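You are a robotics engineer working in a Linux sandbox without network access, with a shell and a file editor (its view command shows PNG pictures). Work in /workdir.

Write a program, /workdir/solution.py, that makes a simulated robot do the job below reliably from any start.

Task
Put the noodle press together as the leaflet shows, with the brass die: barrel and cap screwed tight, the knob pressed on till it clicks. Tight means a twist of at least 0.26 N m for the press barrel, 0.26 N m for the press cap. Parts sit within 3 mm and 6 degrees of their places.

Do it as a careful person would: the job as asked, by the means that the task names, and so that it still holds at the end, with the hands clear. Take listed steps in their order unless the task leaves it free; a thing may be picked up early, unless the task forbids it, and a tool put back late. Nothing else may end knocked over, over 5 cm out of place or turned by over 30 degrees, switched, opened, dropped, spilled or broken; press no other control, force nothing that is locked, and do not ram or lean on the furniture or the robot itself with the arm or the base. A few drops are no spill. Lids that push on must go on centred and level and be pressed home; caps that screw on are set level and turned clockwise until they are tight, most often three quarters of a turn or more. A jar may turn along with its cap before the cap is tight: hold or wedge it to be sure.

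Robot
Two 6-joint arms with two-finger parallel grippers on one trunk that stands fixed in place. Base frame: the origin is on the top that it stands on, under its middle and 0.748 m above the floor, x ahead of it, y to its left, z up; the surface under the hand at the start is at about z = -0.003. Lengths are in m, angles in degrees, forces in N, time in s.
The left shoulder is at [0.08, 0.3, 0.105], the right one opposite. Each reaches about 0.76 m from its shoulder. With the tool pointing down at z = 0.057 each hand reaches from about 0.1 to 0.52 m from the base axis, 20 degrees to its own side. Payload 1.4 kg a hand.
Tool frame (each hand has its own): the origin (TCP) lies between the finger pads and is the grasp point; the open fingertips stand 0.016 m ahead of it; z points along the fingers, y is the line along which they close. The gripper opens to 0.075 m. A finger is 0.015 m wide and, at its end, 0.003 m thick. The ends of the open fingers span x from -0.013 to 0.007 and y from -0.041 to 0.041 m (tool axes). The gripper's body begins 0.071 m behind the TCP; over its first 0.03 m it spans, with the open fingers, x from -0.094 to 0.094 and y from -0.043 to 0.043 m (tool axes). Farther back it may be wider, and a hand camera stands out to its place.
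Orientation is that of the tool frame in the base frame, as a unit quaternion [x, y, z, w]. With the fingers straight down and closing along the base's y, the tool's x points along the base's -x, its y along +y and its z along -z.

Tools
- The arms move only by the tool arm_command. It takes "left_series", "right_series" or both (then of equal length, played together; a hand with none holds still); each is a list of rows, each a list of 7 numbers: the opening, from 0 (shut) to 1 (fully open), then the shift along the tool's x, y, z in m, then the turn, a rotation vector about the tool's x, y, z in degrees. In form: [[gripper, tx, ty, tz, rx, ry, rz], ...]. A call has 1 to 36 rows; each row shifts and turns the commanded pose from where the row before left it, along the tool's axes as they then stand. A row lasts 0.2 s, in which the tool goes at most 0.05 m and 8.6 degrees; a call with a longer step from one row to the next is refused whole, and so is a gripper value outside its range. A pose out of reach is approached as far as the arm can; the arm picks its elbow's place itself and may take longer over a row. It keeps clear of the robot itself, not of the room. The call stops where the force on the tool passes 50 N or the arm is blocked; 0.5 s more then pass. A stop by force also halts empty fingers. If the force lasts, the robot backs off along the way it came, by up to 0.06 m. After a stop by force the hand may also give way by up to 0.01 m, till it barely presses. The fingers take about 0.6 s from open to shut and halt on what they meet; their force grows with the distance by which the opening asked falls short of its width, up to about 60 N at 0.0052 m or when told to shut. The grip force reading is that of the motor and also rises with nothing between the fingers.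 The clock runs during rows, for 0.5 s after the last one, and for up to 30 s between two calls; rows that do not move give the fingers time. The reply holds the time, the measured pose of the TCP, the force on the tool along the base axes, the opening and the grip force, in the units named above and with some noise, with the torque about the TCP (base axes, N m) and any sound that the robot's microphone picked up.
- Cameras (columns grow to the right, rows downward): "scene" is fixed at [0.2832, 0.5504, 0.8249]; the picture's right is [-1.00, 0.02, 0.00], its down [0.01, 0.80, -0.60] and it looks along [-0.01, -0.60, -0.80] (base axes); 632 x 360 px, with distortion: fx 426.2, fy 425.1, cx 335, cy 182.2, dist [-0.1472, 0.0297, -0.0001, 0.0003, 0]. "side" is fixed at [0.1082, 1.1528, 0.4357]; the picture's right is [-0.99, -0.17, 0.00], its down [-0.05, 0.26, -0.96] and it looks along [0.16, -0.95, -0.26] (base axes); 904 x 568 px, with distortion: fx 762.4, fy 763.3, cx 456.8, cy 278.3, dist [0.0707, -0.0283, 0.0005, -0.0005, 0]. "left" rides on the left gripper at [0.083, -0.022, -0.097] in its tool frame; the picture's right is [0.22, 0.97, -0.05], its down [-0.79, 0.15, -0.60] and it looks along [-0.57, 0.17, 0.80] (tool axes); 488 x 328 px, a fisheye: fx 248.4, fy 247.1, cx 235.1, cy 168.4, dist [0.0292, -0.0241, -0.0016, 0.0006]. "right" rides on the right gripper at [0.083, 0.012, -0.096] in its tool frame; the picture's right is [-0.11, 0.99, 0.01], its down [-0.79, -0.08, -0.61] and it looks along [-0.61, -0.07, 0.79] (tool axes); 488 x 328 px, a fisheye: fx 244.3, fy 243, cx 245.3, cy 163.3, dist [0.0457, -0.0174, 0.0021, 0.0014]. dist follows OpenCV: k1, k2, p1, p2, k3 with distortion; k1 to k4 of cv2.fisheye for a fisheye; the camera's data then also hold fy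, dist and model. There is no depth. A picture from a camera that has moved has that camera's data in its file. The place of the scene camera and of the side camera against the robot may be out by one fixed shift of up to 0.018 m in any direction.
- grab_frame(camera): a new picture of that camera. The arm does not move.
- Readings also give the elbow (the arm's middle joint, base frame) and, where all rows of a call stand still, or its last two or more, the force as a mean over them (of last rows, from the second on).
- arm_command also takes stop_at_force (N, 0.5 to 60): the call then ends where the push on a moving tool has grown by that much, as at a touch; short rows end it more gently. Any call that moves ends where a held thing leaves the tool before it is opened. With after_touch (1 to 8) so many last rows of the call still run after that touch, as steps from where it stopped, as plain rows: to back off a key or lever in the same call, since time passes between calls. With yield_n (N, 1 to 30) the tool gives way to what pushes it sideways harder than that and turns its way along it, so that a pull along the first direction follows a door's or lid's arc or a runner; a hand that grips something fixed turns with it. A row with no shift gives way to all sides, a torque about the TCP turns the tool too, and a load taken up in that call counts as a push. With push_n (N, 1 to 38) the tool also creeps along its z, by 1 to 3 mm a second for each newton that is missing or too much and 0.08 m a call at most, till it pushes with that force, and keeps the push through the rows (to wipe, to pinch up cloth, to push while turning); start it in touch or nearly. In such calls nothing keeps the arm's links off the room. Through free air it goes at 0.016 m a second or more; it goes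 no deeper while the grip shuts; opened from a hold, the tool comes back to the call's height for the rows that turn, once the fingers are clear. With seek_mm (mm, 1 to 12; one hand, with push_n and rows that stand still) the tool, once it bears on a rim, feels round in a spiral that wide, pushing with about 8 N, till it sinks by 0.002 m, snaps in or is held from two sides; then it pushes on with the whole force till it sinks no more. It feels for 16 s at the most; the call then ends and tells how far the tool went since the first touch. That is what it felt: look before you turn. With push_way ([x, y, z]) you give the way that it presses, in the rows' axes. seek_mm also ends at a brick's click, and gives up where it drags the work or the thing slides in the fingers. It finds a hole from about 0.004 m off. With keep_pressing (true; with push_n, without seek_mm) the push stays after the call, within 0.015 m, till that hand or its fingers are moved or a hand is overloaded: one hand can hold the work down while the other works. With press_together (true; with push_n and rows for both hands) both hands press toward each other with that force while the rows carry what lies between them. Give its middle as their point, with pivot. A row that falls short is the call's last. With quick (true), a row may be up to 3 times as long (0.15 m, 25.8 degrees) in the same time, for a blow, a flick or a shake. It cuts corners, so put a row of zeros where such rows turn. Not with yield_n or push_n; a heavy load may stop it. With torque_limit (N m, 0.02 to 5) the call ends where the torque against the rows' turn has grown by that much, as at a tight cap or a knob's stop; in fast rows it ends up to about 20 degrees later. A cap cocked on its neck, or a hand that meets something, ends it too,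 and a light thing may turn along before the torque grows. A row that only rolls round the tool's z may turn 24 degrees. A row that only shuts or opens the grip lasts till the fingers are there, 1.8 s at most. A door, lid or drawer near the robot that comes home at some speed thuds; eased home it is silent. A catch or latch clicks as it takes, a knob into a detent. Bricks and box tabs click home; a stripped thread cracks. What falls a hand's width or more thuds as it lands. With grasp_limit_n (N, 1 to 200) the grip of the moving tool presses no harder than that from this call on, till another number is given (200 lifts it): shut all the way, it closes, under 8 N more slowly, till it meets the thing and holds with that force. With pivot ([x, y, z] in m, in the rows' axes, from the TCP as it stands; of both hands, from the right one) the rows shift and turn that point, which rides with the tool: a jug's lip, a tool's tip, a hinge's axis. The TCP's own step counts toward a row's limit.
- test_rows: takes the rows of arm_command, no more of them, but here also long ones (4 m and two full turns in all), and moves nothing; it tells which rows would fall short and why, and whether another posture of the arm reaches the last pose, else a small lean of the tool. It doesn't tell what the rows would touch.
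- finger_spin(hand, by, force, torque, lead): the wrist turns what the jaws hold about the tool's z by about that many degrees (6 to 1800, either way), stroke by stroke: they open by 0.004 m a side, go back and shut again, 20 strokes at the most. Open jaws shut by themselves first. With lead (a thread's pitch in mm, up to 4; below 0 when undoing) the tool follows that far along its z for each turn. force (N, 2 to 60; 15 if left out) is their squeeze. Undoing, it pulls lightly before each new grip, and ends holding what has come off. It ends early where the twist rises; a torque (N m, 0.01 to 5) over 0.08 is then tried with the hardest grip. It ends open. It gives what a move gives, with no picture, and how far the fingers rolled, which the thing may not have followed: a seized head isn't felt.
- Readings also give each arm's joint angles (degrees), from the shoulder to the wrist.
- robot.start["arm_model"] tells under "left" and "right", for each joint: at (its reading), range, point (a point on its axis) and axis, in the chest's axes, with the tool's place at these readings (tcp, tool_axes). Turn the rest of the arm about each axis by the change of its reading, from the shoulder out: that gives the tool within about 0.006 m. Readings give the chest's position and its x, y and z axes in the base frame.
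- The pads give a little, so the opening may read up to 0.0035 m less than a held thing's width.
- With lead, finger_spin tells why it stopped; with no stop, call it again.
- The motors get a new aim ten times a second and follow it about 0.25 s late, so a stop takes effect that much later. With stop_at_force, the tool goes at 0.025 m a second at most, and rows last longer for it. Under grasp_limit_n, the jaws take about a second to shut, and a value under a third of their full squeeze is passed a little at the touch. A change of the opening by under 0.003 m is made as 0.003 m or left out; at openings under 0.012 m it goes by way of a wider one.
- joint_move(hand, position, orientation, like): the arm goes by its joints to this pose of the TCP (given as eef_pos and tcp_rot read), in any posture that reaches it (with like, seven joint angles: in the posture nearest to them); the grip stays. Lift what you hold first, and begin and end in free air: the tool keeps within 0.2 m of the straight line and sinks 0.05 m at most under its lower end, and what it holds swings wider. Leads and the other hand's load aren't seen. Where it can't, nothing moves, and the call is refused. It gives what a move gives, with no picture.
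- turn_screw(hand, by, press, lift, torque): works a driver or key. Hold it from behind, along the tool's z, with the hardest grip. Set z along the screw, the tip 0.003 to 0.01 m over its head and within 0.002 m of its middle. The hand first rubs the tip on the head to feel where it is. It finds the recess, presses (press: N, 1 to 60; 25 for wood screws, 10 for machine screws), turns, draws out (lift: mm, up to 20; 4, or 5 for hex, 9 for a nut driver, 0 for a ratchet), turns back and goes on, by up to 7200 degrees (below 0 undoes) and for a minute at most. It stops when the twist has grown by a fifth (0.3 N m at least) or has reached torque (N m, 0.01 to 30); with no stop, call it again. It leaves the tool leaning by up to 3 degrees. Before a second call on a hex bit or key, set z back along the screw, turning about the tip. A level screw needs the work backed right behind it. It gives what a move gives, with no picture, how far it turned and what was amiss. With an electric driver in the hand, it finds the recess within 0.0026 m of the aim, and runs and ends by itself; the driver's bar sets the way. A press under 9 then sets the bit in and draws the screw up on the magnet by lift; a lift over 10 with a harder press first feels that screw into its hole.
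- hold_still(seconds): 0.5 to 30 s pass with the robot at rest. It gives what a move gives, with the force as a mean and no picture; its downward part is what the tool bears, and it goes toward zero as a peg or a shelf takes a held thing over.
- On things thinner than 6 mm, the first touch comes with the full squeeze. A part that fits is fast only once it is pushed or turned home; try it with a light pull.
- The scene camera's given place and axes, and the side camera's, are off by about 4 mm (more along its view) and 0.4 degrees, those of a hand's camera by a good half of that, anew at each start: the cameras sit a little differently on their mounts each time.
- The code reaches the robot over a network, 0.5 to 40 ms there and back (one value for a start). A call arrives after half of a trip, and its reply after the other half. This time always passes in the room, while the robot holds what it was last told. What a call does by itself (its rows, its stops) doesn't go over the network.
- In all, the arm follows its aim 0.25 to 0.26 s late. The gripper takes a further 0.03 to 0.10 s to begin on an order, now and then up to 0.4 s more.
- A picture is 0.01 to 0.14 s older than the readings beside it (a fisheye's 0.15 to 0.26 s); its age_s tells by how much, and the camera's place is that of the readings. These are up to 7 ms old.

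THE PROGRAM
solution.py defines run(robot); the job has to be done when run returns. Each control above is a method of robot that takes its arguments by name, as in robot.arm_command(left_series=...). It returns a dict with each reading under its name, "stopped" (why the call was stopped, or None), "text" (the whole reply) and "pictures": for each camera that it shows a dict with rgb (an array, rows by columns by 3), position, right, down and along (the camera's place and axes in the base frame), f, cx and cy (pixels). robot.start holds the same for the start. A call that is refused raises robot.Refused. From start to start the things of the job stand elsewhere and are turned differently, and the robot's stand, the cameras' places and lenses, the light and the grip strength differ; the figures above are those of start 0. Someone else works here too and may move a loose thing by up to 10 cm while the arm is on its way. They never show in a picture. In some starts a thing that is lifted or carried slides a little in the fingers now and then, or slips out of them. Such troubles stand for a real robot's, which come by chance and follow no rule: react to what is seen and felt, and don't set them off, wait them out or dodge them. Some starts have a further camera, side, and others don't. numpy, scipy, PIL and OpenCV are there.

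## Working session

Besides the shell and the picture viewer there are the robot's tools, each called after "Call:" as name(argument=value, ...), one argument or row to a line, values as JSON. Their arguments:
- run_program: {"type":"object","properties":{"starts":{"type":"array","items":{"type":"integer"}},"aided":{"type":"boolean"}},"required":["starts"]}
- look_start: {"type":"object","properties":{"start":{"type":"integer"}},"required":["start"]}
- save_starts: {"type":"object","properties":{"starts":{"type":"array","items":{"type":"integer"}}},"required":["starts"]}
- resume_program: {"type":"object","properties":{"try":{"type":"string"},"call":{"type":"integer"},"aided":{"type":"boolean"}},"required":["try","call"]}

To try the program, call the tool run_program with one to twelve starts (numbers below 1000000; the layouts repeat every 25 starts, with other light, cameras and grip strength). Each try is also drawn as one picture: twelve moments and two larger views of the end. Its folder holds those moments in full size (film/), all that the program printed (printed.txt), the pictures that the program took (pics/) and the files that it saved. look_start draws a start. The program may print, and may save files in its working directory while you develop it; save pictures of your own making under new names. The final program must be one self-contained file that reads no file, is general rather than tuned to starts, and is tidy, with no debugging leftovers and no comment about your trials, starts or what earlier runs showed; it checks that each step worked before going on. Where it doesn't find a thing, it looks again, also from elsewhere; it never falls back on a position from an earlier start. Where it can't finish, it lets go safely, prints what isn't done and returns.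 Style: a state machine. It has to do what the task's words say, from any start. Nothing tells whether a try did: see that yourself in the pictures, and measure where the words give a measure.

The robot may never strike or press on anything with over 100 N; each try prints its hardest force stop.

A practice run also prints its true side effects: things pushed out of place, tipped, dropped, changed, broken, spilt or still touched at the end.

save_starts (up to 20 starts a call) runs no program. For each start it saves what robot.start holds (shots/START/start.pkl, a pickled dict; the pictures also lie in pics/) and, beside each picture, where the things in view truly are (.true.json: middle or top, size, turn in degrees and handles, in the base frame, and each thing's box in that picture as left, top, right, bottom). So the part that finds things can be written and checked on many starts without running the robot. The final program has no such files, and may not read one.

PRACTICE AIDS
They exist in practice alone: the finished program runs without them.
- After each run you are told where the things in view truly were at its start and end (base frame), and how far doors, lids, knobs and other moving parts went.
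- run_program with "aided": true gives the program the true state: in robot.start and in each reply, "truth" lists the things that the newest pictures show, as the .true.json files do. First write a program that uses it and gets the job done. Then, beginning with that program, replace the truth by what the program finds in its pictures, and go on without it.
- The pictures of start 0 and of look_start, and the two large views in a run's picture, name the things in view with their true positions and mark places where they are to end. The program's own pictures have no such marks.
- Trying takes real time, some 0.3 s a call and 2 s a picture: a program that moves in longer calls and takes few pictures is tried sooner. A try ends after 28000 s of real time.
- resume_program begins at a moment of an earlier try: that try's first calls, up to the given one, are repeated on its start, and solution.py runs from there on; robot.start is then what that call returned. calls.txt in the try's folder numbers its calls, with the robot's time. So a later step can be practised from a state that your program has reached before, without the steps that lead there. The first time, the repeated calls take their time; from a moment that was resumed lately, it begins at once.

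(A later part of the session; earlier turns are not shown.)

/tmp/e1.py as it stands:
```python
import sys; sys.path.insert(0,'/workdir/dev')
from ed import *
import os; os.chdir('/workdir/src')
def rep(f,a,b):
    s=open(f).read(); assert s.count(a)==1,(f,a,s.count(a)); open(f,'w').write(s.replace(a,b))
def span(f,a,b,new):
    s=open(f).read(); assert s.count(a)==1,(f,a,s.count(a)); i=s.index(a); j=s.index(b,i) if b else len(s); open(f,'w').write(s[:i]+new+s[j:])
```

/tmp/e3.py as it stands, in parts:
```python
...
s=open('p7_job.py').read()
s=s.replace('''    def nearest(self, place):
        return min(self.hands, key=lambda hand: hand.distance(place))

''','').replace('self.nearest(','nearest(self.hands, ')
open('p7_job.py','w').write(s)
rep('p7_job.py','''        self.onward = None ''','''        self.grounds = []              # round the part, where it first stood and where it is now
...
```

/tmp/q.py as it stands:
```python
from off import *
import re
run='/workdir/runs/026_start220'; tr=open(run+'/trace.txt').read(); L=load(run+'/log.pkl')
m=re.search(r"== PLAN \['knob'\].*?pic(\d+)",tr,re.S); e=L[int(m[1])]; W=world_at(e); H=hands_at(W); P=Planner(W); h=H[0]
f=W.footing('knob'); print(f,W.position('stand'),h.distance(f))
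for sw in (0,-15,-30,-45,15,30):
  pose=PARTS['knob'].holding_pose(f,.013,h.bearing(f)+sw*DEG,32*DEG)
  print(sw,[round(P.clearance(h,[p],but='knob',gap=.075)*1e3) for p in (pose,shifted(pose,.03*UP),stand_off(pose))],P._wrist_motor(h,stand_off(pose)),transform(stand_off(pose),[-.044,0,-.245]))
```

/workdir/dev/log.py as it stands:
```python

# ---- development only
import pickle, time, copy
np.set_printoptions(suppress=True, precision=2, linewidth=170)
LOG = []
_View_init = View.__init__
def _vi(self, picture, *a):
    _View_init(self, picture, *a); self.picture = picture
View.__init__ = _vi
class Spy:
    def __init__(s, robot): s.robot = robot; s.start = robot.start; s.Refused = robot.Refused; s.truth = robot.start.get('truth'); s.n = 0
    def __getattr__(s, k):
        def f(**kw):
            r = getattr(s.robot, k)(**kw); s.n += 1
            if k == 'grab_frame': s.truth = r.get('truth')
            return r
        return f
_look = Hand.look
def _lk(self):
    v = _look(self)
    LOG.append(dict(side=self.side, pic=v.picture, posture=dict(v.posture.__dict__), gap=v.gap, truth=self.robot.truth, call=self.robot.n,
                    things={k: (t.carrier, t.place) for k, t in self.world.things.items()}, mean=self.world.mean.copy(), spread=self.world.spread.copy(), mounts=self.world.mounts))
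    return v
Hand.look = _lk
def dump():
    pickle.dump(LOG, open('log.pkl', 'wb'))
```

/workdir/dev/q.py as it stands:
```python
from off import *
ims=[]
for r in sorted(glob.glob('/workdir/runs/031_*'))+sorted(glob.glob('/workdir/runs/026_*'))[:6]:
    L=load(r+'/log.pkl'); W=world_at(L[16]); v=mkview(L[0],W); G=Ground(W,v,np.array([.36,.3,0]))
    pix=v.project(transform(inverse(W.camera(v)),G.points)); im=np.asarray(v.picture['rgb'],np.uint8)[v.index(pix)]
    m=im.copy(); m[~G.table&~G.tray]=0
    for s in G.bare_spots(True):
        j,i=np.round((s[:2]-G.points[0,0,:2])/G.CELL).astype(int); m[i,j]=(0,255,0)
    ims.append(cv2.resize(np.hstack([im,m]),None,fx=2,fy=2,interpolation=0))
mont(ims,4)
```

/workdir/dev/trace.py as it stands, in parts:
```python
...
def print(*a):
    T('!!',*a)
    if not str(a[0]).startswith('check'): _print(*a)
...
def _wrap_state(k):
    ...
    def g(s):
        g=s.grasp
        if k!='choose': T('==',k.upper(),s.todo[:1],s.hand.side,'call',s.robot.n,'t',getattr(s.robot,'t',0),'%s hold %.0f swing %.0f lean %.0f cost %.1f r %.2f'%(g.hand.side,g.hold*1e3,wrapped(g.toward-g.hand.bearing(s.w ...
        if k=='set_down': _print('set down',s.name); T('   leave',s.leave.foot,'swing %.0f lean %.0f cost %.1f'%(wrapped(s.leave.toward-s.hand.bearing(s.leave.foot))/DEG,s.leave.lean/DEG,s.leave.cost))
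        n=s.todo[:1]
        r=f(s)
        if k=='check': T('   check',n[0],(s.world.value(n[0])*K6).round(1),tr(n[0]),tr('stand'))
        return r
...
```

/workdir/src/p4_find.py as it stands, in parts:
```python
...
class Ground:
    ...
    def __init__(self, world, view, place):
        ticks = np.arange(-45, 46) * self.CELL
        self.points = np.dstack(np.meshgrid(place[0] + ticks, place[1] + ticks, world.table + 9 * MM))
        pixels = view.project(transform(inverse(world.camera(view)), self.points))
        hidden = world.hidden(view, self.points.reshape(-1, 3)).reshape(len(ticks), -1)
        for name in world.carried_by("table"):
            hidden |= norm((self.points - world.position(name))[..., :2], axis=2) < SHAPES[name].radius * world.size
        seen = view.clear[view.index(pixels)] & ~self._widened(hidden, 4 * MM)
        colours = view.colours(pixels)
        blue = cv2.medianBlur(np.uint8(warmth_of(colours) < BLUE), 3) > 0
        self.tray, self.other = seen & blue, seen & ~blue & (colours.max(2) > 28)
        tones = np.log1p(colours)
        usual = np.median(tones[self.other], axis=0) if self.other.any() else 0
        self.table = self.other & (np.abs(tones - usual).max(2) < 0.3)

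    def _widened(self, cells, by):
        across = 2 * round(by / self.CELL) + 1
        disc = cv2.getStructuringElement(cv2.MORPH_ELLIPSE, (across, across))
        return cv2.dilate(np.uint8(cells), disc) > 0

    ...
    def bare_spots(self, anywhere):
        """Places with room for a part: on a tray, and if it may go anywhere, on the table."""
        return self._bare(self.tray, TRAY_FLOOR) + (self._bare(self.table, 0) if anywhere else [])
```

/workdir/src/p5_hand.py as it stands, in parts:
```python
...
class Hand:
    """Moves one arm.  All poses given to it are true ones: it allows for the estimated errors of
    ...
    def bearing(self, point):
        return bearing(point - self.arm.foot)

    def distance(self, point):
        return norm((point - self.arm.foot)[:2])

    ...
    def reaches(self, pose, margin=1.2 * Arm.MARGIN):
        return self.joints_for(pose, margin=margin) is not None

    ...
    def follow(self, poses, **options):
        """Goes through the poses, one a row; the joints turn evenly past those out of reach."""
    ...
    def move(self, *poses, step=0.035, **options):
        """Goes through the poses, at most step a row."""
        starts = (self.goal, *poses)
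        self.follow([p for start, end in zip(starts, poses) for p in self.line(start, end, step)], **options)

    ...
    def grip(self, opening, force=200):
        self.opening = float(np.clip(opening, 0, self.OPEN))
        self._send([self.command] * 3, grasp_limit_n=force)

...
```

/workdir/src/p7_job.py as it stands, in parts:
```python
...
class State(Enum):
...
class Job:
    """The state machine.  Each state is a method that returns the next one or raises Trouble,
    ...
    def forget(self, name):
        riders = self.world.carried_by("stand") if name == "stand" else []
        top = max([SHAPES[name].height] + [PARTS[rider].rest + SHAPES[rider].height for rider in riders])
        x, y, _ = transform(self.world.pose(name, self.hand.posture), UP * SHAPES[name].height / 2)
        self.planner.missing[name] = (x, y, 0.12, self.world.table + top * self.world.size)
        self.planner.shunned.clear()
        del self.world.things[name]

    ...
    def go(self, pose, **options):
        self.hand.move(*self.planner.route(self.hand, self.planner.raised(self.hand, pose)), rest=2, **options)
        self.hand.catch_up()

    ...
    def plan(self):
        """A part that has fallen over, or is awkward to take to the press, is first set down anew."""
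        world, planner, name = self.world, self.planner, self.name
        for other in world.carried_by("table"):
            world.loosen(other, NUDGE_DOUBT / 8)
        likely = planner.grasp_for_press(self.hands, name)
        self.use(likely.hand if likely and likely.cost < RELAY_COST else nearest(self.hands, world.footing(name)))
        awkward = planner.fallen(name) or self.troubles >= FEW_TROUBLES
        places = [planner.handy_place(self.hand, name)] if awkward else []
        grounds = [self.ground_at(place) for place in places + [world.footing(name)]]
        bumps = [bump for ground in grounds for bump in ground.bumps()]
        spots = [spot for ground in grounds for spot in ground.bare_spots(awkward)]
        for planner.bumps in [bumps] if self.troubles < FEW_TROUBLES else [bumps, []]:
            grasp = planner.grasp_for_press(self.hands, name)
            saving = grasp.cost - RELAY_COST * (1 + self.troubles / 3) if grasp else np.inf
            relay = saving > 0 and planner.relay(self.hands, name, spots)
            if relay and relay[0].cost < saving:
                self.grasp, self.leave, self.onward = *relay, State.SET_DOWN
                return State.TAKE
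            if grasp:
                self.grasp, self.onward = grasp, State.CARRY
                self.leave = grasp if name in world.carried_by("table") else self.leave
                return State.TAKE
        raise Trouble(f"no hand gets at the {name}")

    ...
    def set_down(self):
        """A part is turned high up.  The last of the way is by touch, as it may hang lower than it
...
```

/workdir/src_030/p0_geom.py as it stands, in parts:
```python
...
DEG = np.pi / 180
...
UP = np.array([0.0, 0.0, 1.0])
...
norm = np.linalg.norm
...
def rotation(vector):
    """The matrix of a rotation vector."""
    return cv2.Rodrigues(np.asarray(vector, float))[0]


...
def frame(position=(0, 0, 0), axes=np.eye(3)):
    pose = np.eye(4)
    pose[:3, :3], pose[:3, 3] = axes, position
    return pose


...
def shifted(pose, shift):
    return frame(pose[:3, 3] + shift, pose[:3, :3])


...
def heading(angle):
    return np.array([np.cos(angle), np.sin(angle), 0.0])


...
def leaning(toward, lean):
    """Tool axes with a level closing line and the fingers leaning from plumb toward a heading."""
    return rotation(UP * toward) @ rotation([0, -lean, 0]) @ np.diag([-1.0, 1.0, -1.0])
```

View /tmp/m.png

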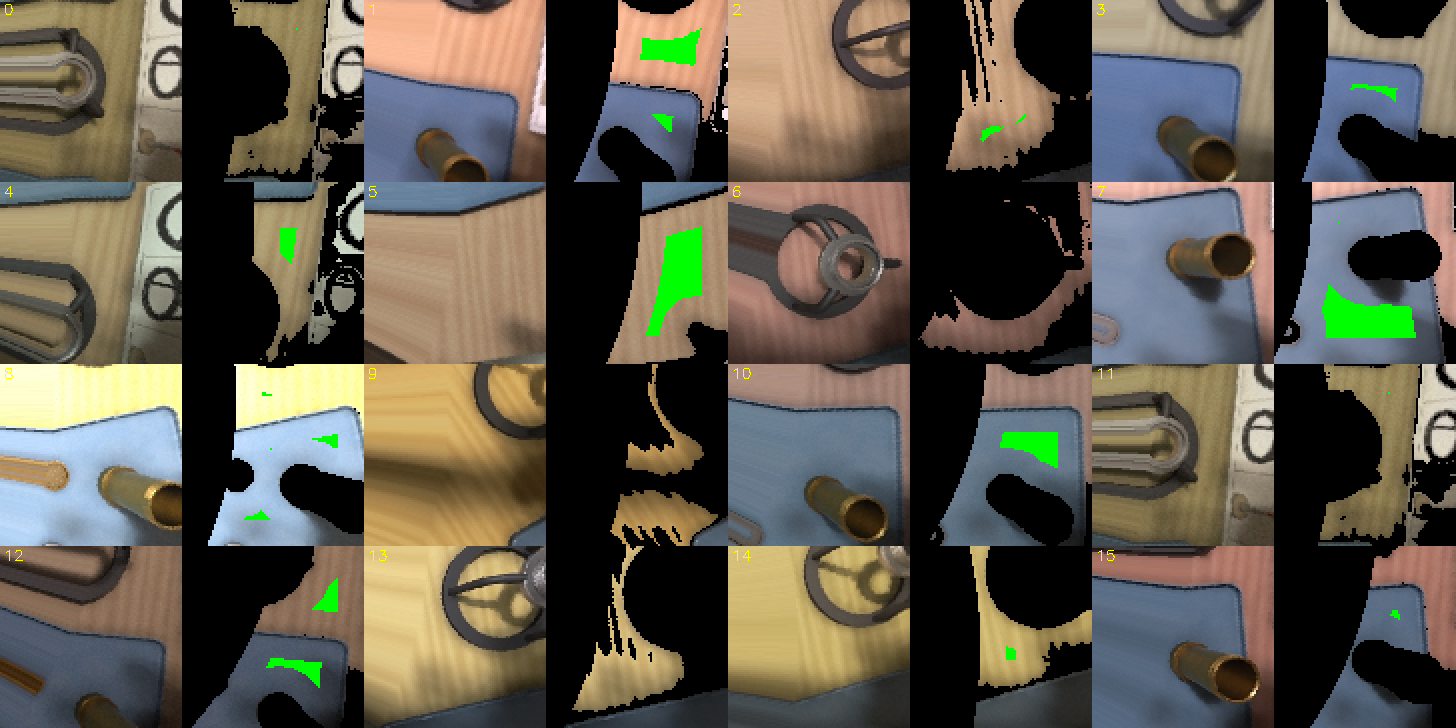

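```bash
cd /workdir && cat > /tmp/e2.py <<'EOF'
exec(open('/tmp/e1.py').read())
f='p4_find.py'
span(f,"        tones = np.log1p(colours)","\n    def _widened",'''        light = np.log1p(colours).mean(2)
        hues = np.log1p(colours) - light[..., None]
        usual = np.median(hues[self.other], axis=0) if self.other.any() else 0
        even = cv2.morphologyEx(light, cv2.MORPH_GRADIENT, np.ones((3, 3))) < 0.35
        self.table = self.other & even & (norm(hues - usual, axis=2) < 0.18)
''')
EOF
python3 /tmp/e2.py && ./build.sh && cd dev && python3 q.py && cat > drop1.py <<'EOF'
RNG=None; DROPPED=set()
def _carry(s):
    global RNG
    if RNG is None: RNG=np.random.default_rng(int(abs(s.robot.start['left_eef_pos'][0])*1e4+abs(s.robot.start['pictures']['left']['f'])*1e3))
    name,h=s.name,s.hand
    if name in DROPPED:
        print('RECOVERED',name,'troubles',s.troubles); s.onward=State.SET_DOWN; s.set_down(); nxt(s); return State.CHOOSE
    DROPPED.add(name)
    p=h.position; b=h.bearing(p); r=np.clip(h.distance(p),.42,.6); p=h.arm.foot+r*heading(b)
    up=frame(p+.17*UP,leaning(b,80*DEG)); s.go(up)
    inv=name in('die','cap','knob') and RNG.random()<.7
    roll=(108 if inv else RNG.uniform(40,90))*RNG.choice([-1,1])*DEG
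    while not all(h.reaches(shifted(up@frame(axes=rotation(UP*roll)),-d*UP)) for d in (0,.09)) and abs(roll)>.3: roll*=.97
    q=up@frame(axes=rotation(UP*roll)); h.move(q)
    q=shifted(q,-UP*(.09 if inv else .06)); h.move(q)
    h.grip(Hand.OPEN); h.follow([h.goal]*8)
    s.forget(name); h.move(shifted(q,UP*.09),up)
    print('DROP',name,inv)
    return State.CHOOSE
def nxt(s):
    s.todo.pop(0); s.troubles=0; s.planner.missing.clear()
Job.carry=_carry
_fin=Job.finish
def _fin2(s):
    if s.todo:
        print('GAVE UP',s.name); nxt(s); return State.CHOOSE
    return _fin(s)
Job.finish=_fin2
EOF
cd ..; sed -i "s/if k=='set_down': _print('set down',s.name); T(/if k=='set_down': T(/" dev/trace.py; ./build.sh dev/log.py dev/trace.py dev/drop1.py
```

```text
(no output)
```

View /tmp/m.png

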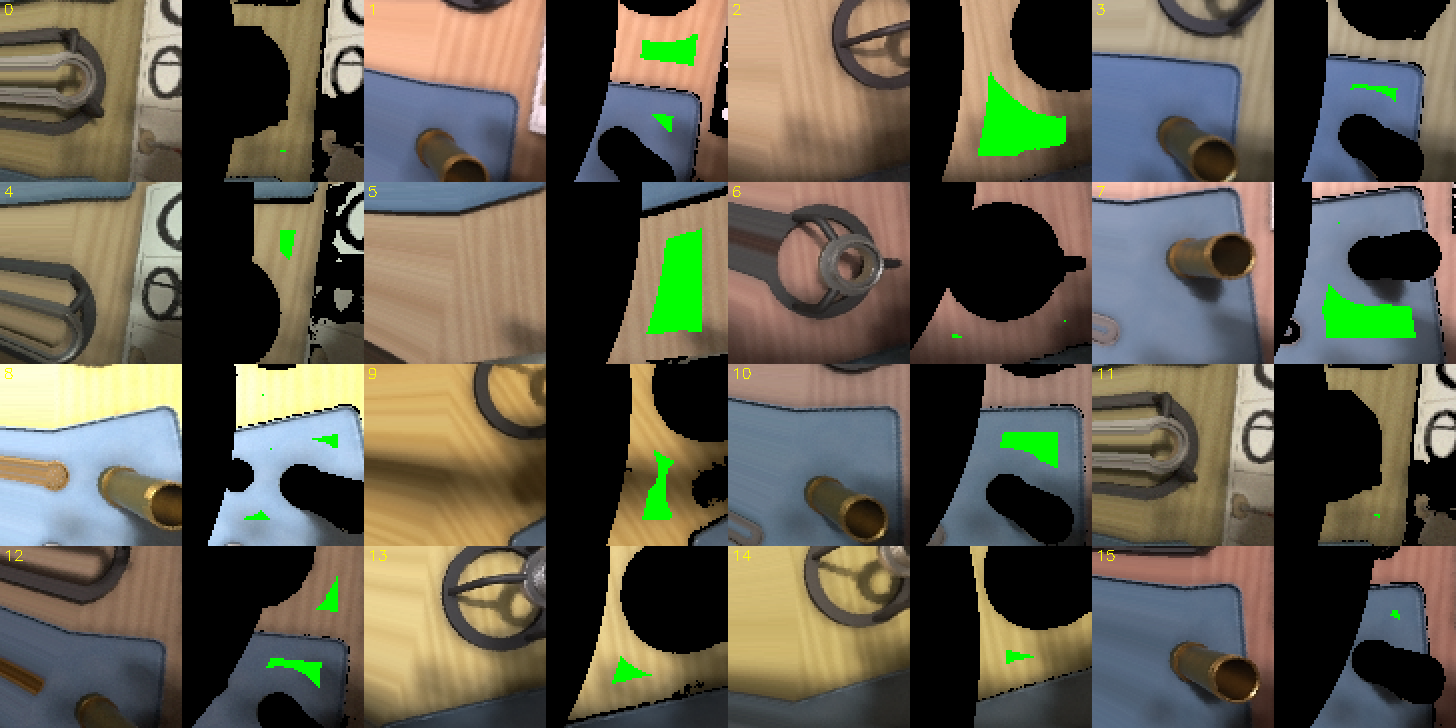

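```bash
cd /workdir && cat > /tmp/e2.py <<'EOF'
exec(open('/tmp/e1.py').read())
rep('p7_job.py',"ground.bare_spots(awkward)","ground.bare_spots(anywhere=ground is not grounds[-1])")
EOF
python3 /tmp/e2.py && ./build.sh dev/log.py dev/trace.py dev/drop1.py
```

```text
(no output)
```

Call:
run_program(
  starts=[19,12,1,2,20],
  aided=true,
)

```text
start 19: the program ran to its end; ended at 1802 s after 944 calls; force stops 0; side effects: press die was dropped, not set down; picture: runs/033_start19/film.png
truly, at the start (base frame, m): press stand middle [0.471, 0.202, 0.041], turned -117.0 degrees; brass die middle [0.561, 0.458, 0.001], turned 36.0 degrees; press piston middle [0.325, -0.014, 0.06], turned -177.0 degrees; press barrel middle [0.666, 0.419, 0.043], turned 170.0 degrees; press cap middle [0.207, 0.039, 0.007], turned -109.0 degrees; wooden knob middle [0.16, -0.056, 0.016], turned -27.0 degrees; blue tray middle [0.257, -0.039, -0.001], turned -125.0 degrees; noodle press leaflet middle [0.66, 0.046, 0.126], turned -126.0 degrees; star die middle [0.596, 0.564, 0.001], turned 152.0 degrees
truly, at the end (base frame, m): press stand middle [0.471, 0.202, 0.041], turned -117.0 degrees; brass die middle [0.667, 0.516, 0.001], turned 75.0 degrees; press piston middle [0.258, -0.115, 0.06], turned -134.0 degrees; press barrel middle [0.656, 0.548, 0.026], turned -166.0 degrees; press cap middle [0.262, 0.077, 0.007], turned -104.0 degrees; wooden knob middle [0.344, -0.142, 0.016], turned -133.0 degrees
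TAKE: the die is not where it was
DROP die False
PLAN: no hand gets at the die
PLAN: no hand gets at the die
PLAN: no hand gets at the die
PLAN: no hand gets at the die
PLAN: no hand gets at the die
PLAN: no hand gets at the die
PLAN: no hand gets at the die
PLAN: no hand gets at the die
PLAN: no hand gets at the die
PLAN: no hand gets at the die
PLAN: no hand gets at the die
PLAN: no hand gets at the die
PLAN: no hand gets at the die
PLAN: no hand gets at the die
PLAN: no hand gets at the die
GAVE UP die
DROP barrel False
SEARCH: the barrel has strayed far and needs a closer look
PLAN: no hand gets at the barrel
PLAN: no hand gets at the barrel
PLAN: no hand gets at the barrel
PLAN: no hand gets at the barrel
PLAN: no hand gets at the barrel
PLAN: no hand gets at the barrel
PLAN: no hand gets at the barrel
PLAN: no hand gets at the barrel
PLAN: no hand gets at the barrel
PLAN: no hand gets at the barrel
PLAN: no hand gets at the barrel
PLAN: no hand gets at the barrel
PLAN: no hand gets at the barrel
PLAN: no hand gets at the barrel
PLAN: no hand gets at the barrel
GAVE UP barrel
DROP piston False
SEARCH: the piston has strayed far and needs a closer look
PLAN: the piston is not where it was
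TAKE: something holds up the right hand
PLAN: the piston is not where it was
TAKE: stopped in row 18 (right hand): the arm was blocked; the commanded pose is now the measured one
TAKE: stopped in row 15 (right hand): the arm was blocked (forearm on something outside); the commanded pose is now the measured one
TAKE: stopped in row 21 (right hand): the arm was blocked (forearm on something outside); the commanded pose is now the measured one
TAKE: the piston has slipped out of the fingers
RECOVERED piston troubles 9.0
DROP cap True
SEARCH: the cap has strayed far and needs a closer look
RECOVERED cap troubles 2.0
DROP knob True
SEARCH: the knob has strayed far and needs a closer look
RECOVERED knob troubles 1.5
The press is together.

start 12: the program ran to its end; ended at 1387 s after 966 calls; force stops 0; side effects: none; picture: runs/033_start12/film.png
truly, at the start (base frame, m): press stand middle [0.458, 0.22, 0.042], turned 78.0 degrees; brass die middle [0.388, 0.551, 0.002], turned -94.0 degrees; press piston middle [0.409, -0.029, 0.062], turned 103.0 degrees; press barrel middle [0.514, 0.543, 0.044], turned 136.0 degrees; press cap middle [0.334, 0.055, 0.008], turned -13.0 degrees; wooden knob middle [0.239, -0.029, 0.017], turned -74.0 degrees; star die middle [0.403, 0.633, 0.002], turned 167.0 degrees; blue tray middle [0.331, -0.053, 0.0], turned -102.0 degrees; blue tray middle [0.462, 0.578, 0.0], turned -103.0 degrees
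truly, at the end (base frame, m): press stand middle [0.458, 0.22, 0.042], turned 78.0 degrees; brass die middle [0.438, 0.559, 0.002], turned -20.0 degrees; press piston middle [0.298, -0.114, 0.062], turned -40.0 degrees; press barrel middle [0.353, 0.334, 0.04], turned -113.0 degrees; press cap middle [0.344, -0.258, 0.004], turned -10.0 degrees; wooden knob middle [0.248, -0.062, 0.017], turned 112.0 degrees; star die middle [0.403, 0.632, 0.002], turned 167.0 degrees; blue tray middle [0.462, 0.577, 0.0], turned -103.0 degrees
DROP die True
RECOVERED die troubles 0
TAKE: the fingers meet something beside the barrel
DROP barrel False
RECOVERED barrel troubles 1.5
TAKE: the piston has slid in the fingers
DROP piston False
RECOVERED piston troubles 2.0
DROP cap False
PLAN: no hand gets at the cap
PLAN: no hand gets at the cap
PLAN: no hand gets at the cap
PLAN: no hand gets at the cap
RECOVERED cap troubles 6.0
DROP knob False
SEARCH: the knob has strayed far and needs a closer look
RECOVERED knob troubles 2.0
The press is together.

start 1: the program ran to its end; ended at 1373 s after 904 calls; force stops 0; side effects: none; picture: runs/033_start1/film.png
truly, at the start (base frame, m): press stand middle [0.278, 0.363, 0.044], turned -136.0 degrees; brass die middle [0.102, 0.607, 0.003], turned -102.0 degrees; press piston middle [0.34, 0.071, 0.065], turned -12.0 degrees; press barrel middle [0.23, 0.653, 0.046], turned -175.0 degrees; press cap middle [0.265, 0.075, 0.009], turned 155.0 degrees; wooden knob middle [0.182, 0.109, 0.018], turned -172.0 degrees; noodle press leaflet middle [0.511, 0.393, 0.127], turned -81.0 degrees; blue tray middle [0.267, 0.041, 0.001], turned -90.0 degrees
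truly, at the end (base frame, m): press stand middle [0.278, 0.363, 0.044], turned -136.0 degrees; brass die middle [0.099, 0.781, 0.003], turned -177.0 degrees; press piston middle [0.305, 0.007, 0.065], turned -47.0 degrees; press barrel middle [0.182, 0.573, 0.046], turned 118.0 degrees; press cap middle [0.322, 0.145, 0.009], turned -74.0 degrees; wooden knob middle [0.351, -0.063, 0.018], turned -107.0 degrees; blue tray middle [0.172, 0.681, 0.001], turned -84.0 degrees; star die middle [0.085, 0.713, 0.003], turned -175.0 degrees; noodle press leaflet middle [0.511, 0.393, 0.127], turned -81.0 degrees
DROP die True
RECOVERED die troubles 0
DROP barrel False
TAKE: the fingers meet something beside the barrel
RECOVERED barrel troubles 1.5
DROP piston False
SEARCH: the piston has strayed far and needs a closer look
RECOVERED piston troubles 1.5
DROP cap False
TAKE: the fingers have missed the cap
RECOVERED cap troubles 3.0
DROP knob False
SEARCH: the knob has strayed far and needs a closer look
RECOVERED knob troubles 1.5
The press is together.

start 2: the program ran to its end; ended at 950 s after 652 calls; force stops 0; side effects: none; picture: runs/033_start2/film.png
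truly, at the start (base frame, m): press stand middle [0.354, -0.299, 0.046], turned 145.0 degrees; brass die middle [0.211, 0.011, 0.007], turned -149.0 degrees; press piston middle [0.326, -0.514, 0.066], turned -89.0 degrees; press barrel middle [0.336, 0.014, 0.048], turned 92.0 degrees; press cap middle [0.194, -0.445, 0.013], turned 54.0 degrees; wooden knob middle [0.209, -0.624, 0.021], turned 153.0 degrees; blue tray middle [0.254, -0.543, 0.005], turned -98.0 degrees; star die middle [0.247, 0.126, 0.007], turned 165.0 degrees; blue tray middle [0.305, 0.069, 0.005], turned -105.0 degrees; noodle press leaflet middle [0.561, -0.333, 0.132], turned -99.0 degrees
truly, at the end (base frame, m): press stand middle [0.354, -0.299, 0.046], turned 145.0 degrees; brass die middle [0.308, 0.129, 0.007], turned 142.0 degrees; press piston middle [0.216, -0.562, 0.066], turned -135.0 degrees; press barrel middle [0.326, -0.152, 0.044], turned -157.0 degrees; press cap middle [0.366, -0.494, 0.013], turned 89.0 degrees; wooden knob middle [0.158, -0.575, 0.021], turned -144.0 degrees; blue tray middle [0.255, -0.544, 0.005], turned -98.0 degrees; star die middle [0.256, 0.13, 0.007], turned 164.0 degrees; noodle press leaflet middle [0.561, -0.333, 0.132], turned -99.0 degrees
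DROP die False
RECOVERED die troubles 0
DROP barrel False
TAKE: the fingers meet something beside the barrel
RECOVERED barrel troubles 1.5
DROP piston False
RECOVERED piston troubles 0.5
DROP cap False
RECOVERED cap troubles 0
CARRY: right hand out of reach, approached as far as the arm can: row 1 (row 1: the arm can't take that pose from this posture; short by 0.0 m and 3.0 degrees)
PLAN: the knob is not where it was
RECOVERED knob troubles 3.0
The press is together.

start 20: the program ran to its end; ended at 1554 s after 1019 calls; force stops 0; side effects: none; picture: runs/033_start20/film.png
truly, at the start (base frame, m): press stand middle [0.428, 0.12, 0.045], turned -121.0 degrees; brass die middle [0.505, 0.45, 0.005], turned -125.0 degrees; press piston middle [0.35, -0.042, 0.065], turned -160.0 degrees; press barrel middle [0.606, 0.385, 0.047], turned 160.0 degrees; press cap middle [0.221, -0.048, 0.011], turned 108.0 degrees; wooden knob middle [0.149, 0.01, 0.02], turned -75.0 degrees; blue tray middle [0.24, -0.061, 0.003], turned -126.0 degrees; blue tray middle [0.579, 0.476, 0.003], turned -125.0 degrees; star die middle [0.544, 0.549, 0.005], turned 145.0 degrees; noodle press leaflet middle [0.648, 0.04, 0.13], turned -124.0 degrees
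truly, at the end (base frame, m): press stand middle [0.428, 0.12, 0.045], turned -121.0 degrees; brass die middle [0.613, 0.487, 0.005], turned 174.0 degrees; press piston middle [0.266, -0.165, 0.013], turned 145.0 degrees; press barrel middle [0.613, 0.384, 0.047], turned 165.0 degrees; press cap middle [0.373, -0.251, 0.007], turned 161.0 degrees; wooden knob middle [0.33, -0.143, 0.023], turned -143.0 degrees; star die middle [0.544, 0.549, 0.005], turned 145.0 degrees; blue tray middle [0.243, -0.07, 0.003], turned -127.0 degrees; blue tray middle [0.579, 0.476, 0.003], turned -125.0 degrees
DROP die False
TAKE: the die is not where it was
RECOVERED die troubles 1
CARRY: the barrel has slipped out of the fingers
RECOVERED barrel troubles 1
TAKE: the piston has slid in the fingers
TAKE: the piston has slid in the fingers
DROP piston False
SET_DOWN: the piston has slipped out of the fingers
RECOVERED piston troubles 4.5
DROP cap True
TAKE: the fingers have missed the cap
PLAN: the cap is not where it was
TAKE: stopped in row 16 (right hand): the arm was blocked (forearm on something outside); the commanded pose is now the measured one
TAKE: stopped in row 18 (right hand): the arm was blocked; the commanded pose is now the measured one
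TAKE: stopped in row 23 (right hand): the arm was blocked (forearm on something outside); the commanded pose is now the measured one
TAKE: the fingers have missed the cap
PLAN: the cap is not where it was
SET_DOWN: stopped in row 8 (right hand): the arm was blocked; the commanded pose is now the measured one
RECOVERED cap troubles 9.5
DROP knob True
TAKE: the fingers meet something beside the knob
TAKE: the fingers meet something beside the knob
RECOVERED knob troubles 2.5
The press is together.
```

```bash
cd /workdir; for s in 19 20; do echo; grep -v -E "gomiss|   \. |settle" runs/033_start$s/trace.txt | grep -E "== TAKE|STOP|holds up|leave|find|fingers" | sed -n "/piston.*hold/,\$p" | cut -c1-175 | head -34; done
```

```text
== TAKE ['piston'] left call 240 t 549.5 left hold 84 swing -0 lean 42 cost 1.0 r 0.41
   find piston True 3 last pic 102 (array([487.2, -32.1, -10. ]), 102) ([0.461, -0.068, 0.052], 50)
   find piston True 3 last pic 105 (array([486.7, -30.6,  -3.5]), 100) ([0.461, -0.068, 0.052], 50)
   find piston False 3 last pic 110  ([0.461, -0.068, 0.052], 50)
   find piston False 14 last pic 124  ([0.461, -0.068, 0.052], 50)
   find piston False 14 last pic 138  ([0.461, -0.068, 0.052], 50)
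   find piston True 3 last pic 141 (array([500.6, -23. , -18.2]), 107) ([0.461, -0.068, 0.052], 50)
== TAKE ['piston'] right call 364 t 840.0 right hold 15 swing 13 lean 20 cost 5.1 r 0.47
!! TAKE: something holds up the right hand
   find piston True 3 last pic 150 (array([467. , -96.7,  -4.1]), 100) ([0.471, -0.094, 0.007], 100)
== TAKE ['piston'] right call 384 t 883.5 right hold 3 swing -103 lean -30 cost 6.5 r 0.43
   STOP stopped in row 18 (right hand): the arm was blocked; the commanded pose is now the measured one at [ 0.53 -0.13  0.14]
== TAKE ['piston'] right call 389 t 903.7 right hold 3 swing -103 lean -20 cost 9.3 r 0.43
   STOP stopped in row 15 (right hand): the arm was blocked (forearm on something outside); the commanded pose is now the measured one at [ 0.48 -0.12  0.13]
== TAKE ['piston'] right call 394 t 925.2 right hold 3 swing -103 lean -20 cost 14.3 r 0.43
   STOP stopped in row 21 (right hand): the arm was blocked (forearm on something outside); the commanded pose is now the measured one at [ 0.48 -0.11  0.1 ]
== TAKE ['piston'] right call 399 t 948.0 right hold 2 swing 77 lean 8 cost 5.4 r 0.43
   leave [ 0.31 -0.13  0.  ] swing 90 lean 8 cost 0.0
   find piston True 3 last pic 166 (array([279.2, -96.1,   0.2]), 98) ([0.286, -0.094, 0.009], 98)
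== TAKE ['piston'] right call 460 t 1042.2 right hold 2 swing -106 lean -20 cost 1.3 r 0.31
   STOP stopped in row 5 (right hand): the held thing left the tool; the commanded pose is now the measured one at [ 0.29 -0.12  0.04]
!! TAKE: the piston has slipped out of the fingers
   find piston True 3 last pic 174 (array([ 284.3, -100.4,    2.6]), 98) ([0.292, -0.098, 0.009], 98)
== TAKE ['piston'] right call 497 t 1111.6 right hold 5 swing -105 lean -30 cost 5.4 r 0.31
   leave [ 0.24 -0.11  0.  ] swing -30 lean 62 cost 1.0
== TAKE ['piston'] left call 554 t 1210.4 left hold 84 swing 0 lean 42 cost 1.0 r 0.45
   leave [ 0.25 -0.11  0.  ] swing 0 lean 42 cost 1.0
== TAKE ['cap'] left call 600 t 1257.3 left hold 2 swing -60 lean 34 cost 4.4 r 0.30
   find cap True 3 last pic 196 (array([406.7, -21.1,   2.8]), 180) ([0.413, -0.014, 0.007], 180)
   find cap True 3 last pic 199 (array([406.7, -20.3,   3. ]), 180) ([0.413, -0.014, 0.007], 180)
== TAKE ['cap'] right call 646 t 1347.3 left hold 7 swing 15 lean 43 cost 3.9 r 0.47
   leave [0.32 0.03 0.  ] swing -105 lean -45 cost 3.2
   find cap True 3 last pic 210 (array([324.6,  31.8,   1.4]), 90) ([0.327, 0.038, 0.025], 90)
== TAKE ['cap'] left call 708 t 1453.6 left hold 21 swing 91 lean -30 cost 4.0 r 0.37

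== TAKE ['piston'] left call 191 t 287.9 left hold 84 swing -0 lean 36 cost 0.0 r 0.45
!! TAKE: the piston has slid in the fingers
   leave [ 0.34 -0.04  0.01] swing 0 lean 36 cost 0.0
== TAKE ['piston'] left call 226 t 326.1 left hold 84 swing -0 lean 36 cost 0.0 r 0.45
!! TAKE: the piston has slid in the fingers
   leave [ 0.34 -0.05  0.01] swing 0 lean 36 cost 0.0
== TAKE ['piston'] left call 262 t 365.0 left hold 84 swing 0 lean 36 cost 0.0 r 0.45
   find piston True 3 last pic 63 (array([334. , -51.5,   5.1]), 98) ([0.342, -0.047, 0.014], 98)
== TAKE ['piston'] right call 303 t 433.0 right hold 2 swing 88 lean -20 cost 2.8 r 0.35
   leave [ 0.28 -0.1   0.01] swing 45 lean 72 cost 1.5
   STOP stopped in row 4 (right hand): the held thing left the tool; the commanded pose is now the measured one at [ 0.33 -0.02  0.12]
!! SET_DOWN: the piston has slipped out of the fingers
   find piston True 3 last pic 72 (array([333.9, -34.4,   4.1]), 99) ([0.344, -0.03, 0.014], 98)
== TAKE ['piston'] right call 340 t 518.5 right hold 2 swing 86 lean -20 cost 2.7 r 0.37
   leave [ 0.28 -0.09  0.01] swing 0 lean 72 cost 0.3
== TAKE ['piston'] left call 392 t 615.7 left hold 84 swing -0 lean 36 cost 0.0 r 0.45
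   leave [ 0.28 -0.09  0.01] swing 0 lean 36 cost 0.0
== TAKE ['cap'] left call 436 t 660.8 left hold 2 swing 0 lean 30 cost 2.7 r 0.38
   find cap True 3 last pic 93 (array([ 253. , -105.9,    5.9]), 93) ([0.26, -0.095, 0.029], 90)
== TAKE ['cap'] right call 476 t 726.3 right hold 22 swing 22 lean 43 cost 5.4 r 0.28
!! TAKE: the fingers have missed the cap
   find cap True 3 last pic 102 (array([257.9, -71. ,   6.9]), 180) ([0.267, -0.068, 0.011], 180)
== TAKE ['cap'] right call 514 t 779.2 right hold 7 swing -30 lean 43 cost 6.2 r 0.30
   leave [ 0.31 -0.16  0.01] swing -105 lean -47 cost 6.7
   find cap True 3 last pic 113 (array([ 312.8, -153. ,    6.1]), 90) ([0.322, -0.151, 0.029], 90)
== TAKE ['cap'] right call 577 t 866.0 right hold 22 swing 75 lean 20 cost 0.0 r 0.29
   leave [ 0.36 -0.25  0.  ] swing -90 lean 20 cost 0.5
   find cap True 3 last pic 124 (array([ 350.7, -247.2,    3.2]), 90) ([0.36, -0.245, 0.025], 90)
== TAKE ['cap'] right call 637 t 955.7 right hold 22 swing -92 lean -30 cost 3.2 r 0.30
   STOP stopped in row 16 (right hand): the arm was blocked (forearm on something outside); the commanded pose is now the measured one at [ 0.35 -0.28  0.2 ]
== TAKE ['cap'] right call 642 t 971.6 right hold 22 swing -61 lean -20 cost 4.3 r 0.30
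   STOP stopped in row 18 (right hand): the arm was blocked; the commanded pose is now the measured one at [ 0.35 -0.25  0.11]
== TAKE ['cap'] right call 647 t 986.4 right hold 22 swing 74 lean 43 cost 4.1 r 0.30
   STOP stopped in row 23 (right hand): the arm was blocked (forearm on something outside); the commanded pose is now the measured one at [ 0.35 -0.32  0.1 ]
```

```bash
cd /workdir && ls && wc -l src/*.py && cat build.sh && ls runs | tail -20
```

```text
__pycache__
build.sh
dev
pics
runs
shots
solution.py
src
src_026
src_030
src_ctx2
start0
tools_truth.py
  102 src/p0_geom.py
  125 src/p1_shapes.py
  103 src/p2_view.py
  346 src/p3_world.py
  213 src/p4_find.py
  249 src/p5_hand.py
  281 src/p6_plan.py
  532 src/p7_job.py
 1951 total
#!/bin/bash
# build.sh [dev files...]
cd /workdir; cat src/p*.py "$@" > solution.py; python3 -m py_compile solution.py
031_start206
031_start304
031_start312
031_start321
031_start401
031_start402
031_start408
031_start414
031_start417
031_start419
032_start206
032_start401
032_start419
032_start515
032_start523
033_start1
033_start12
033_start19
033_start2
033_start20
```

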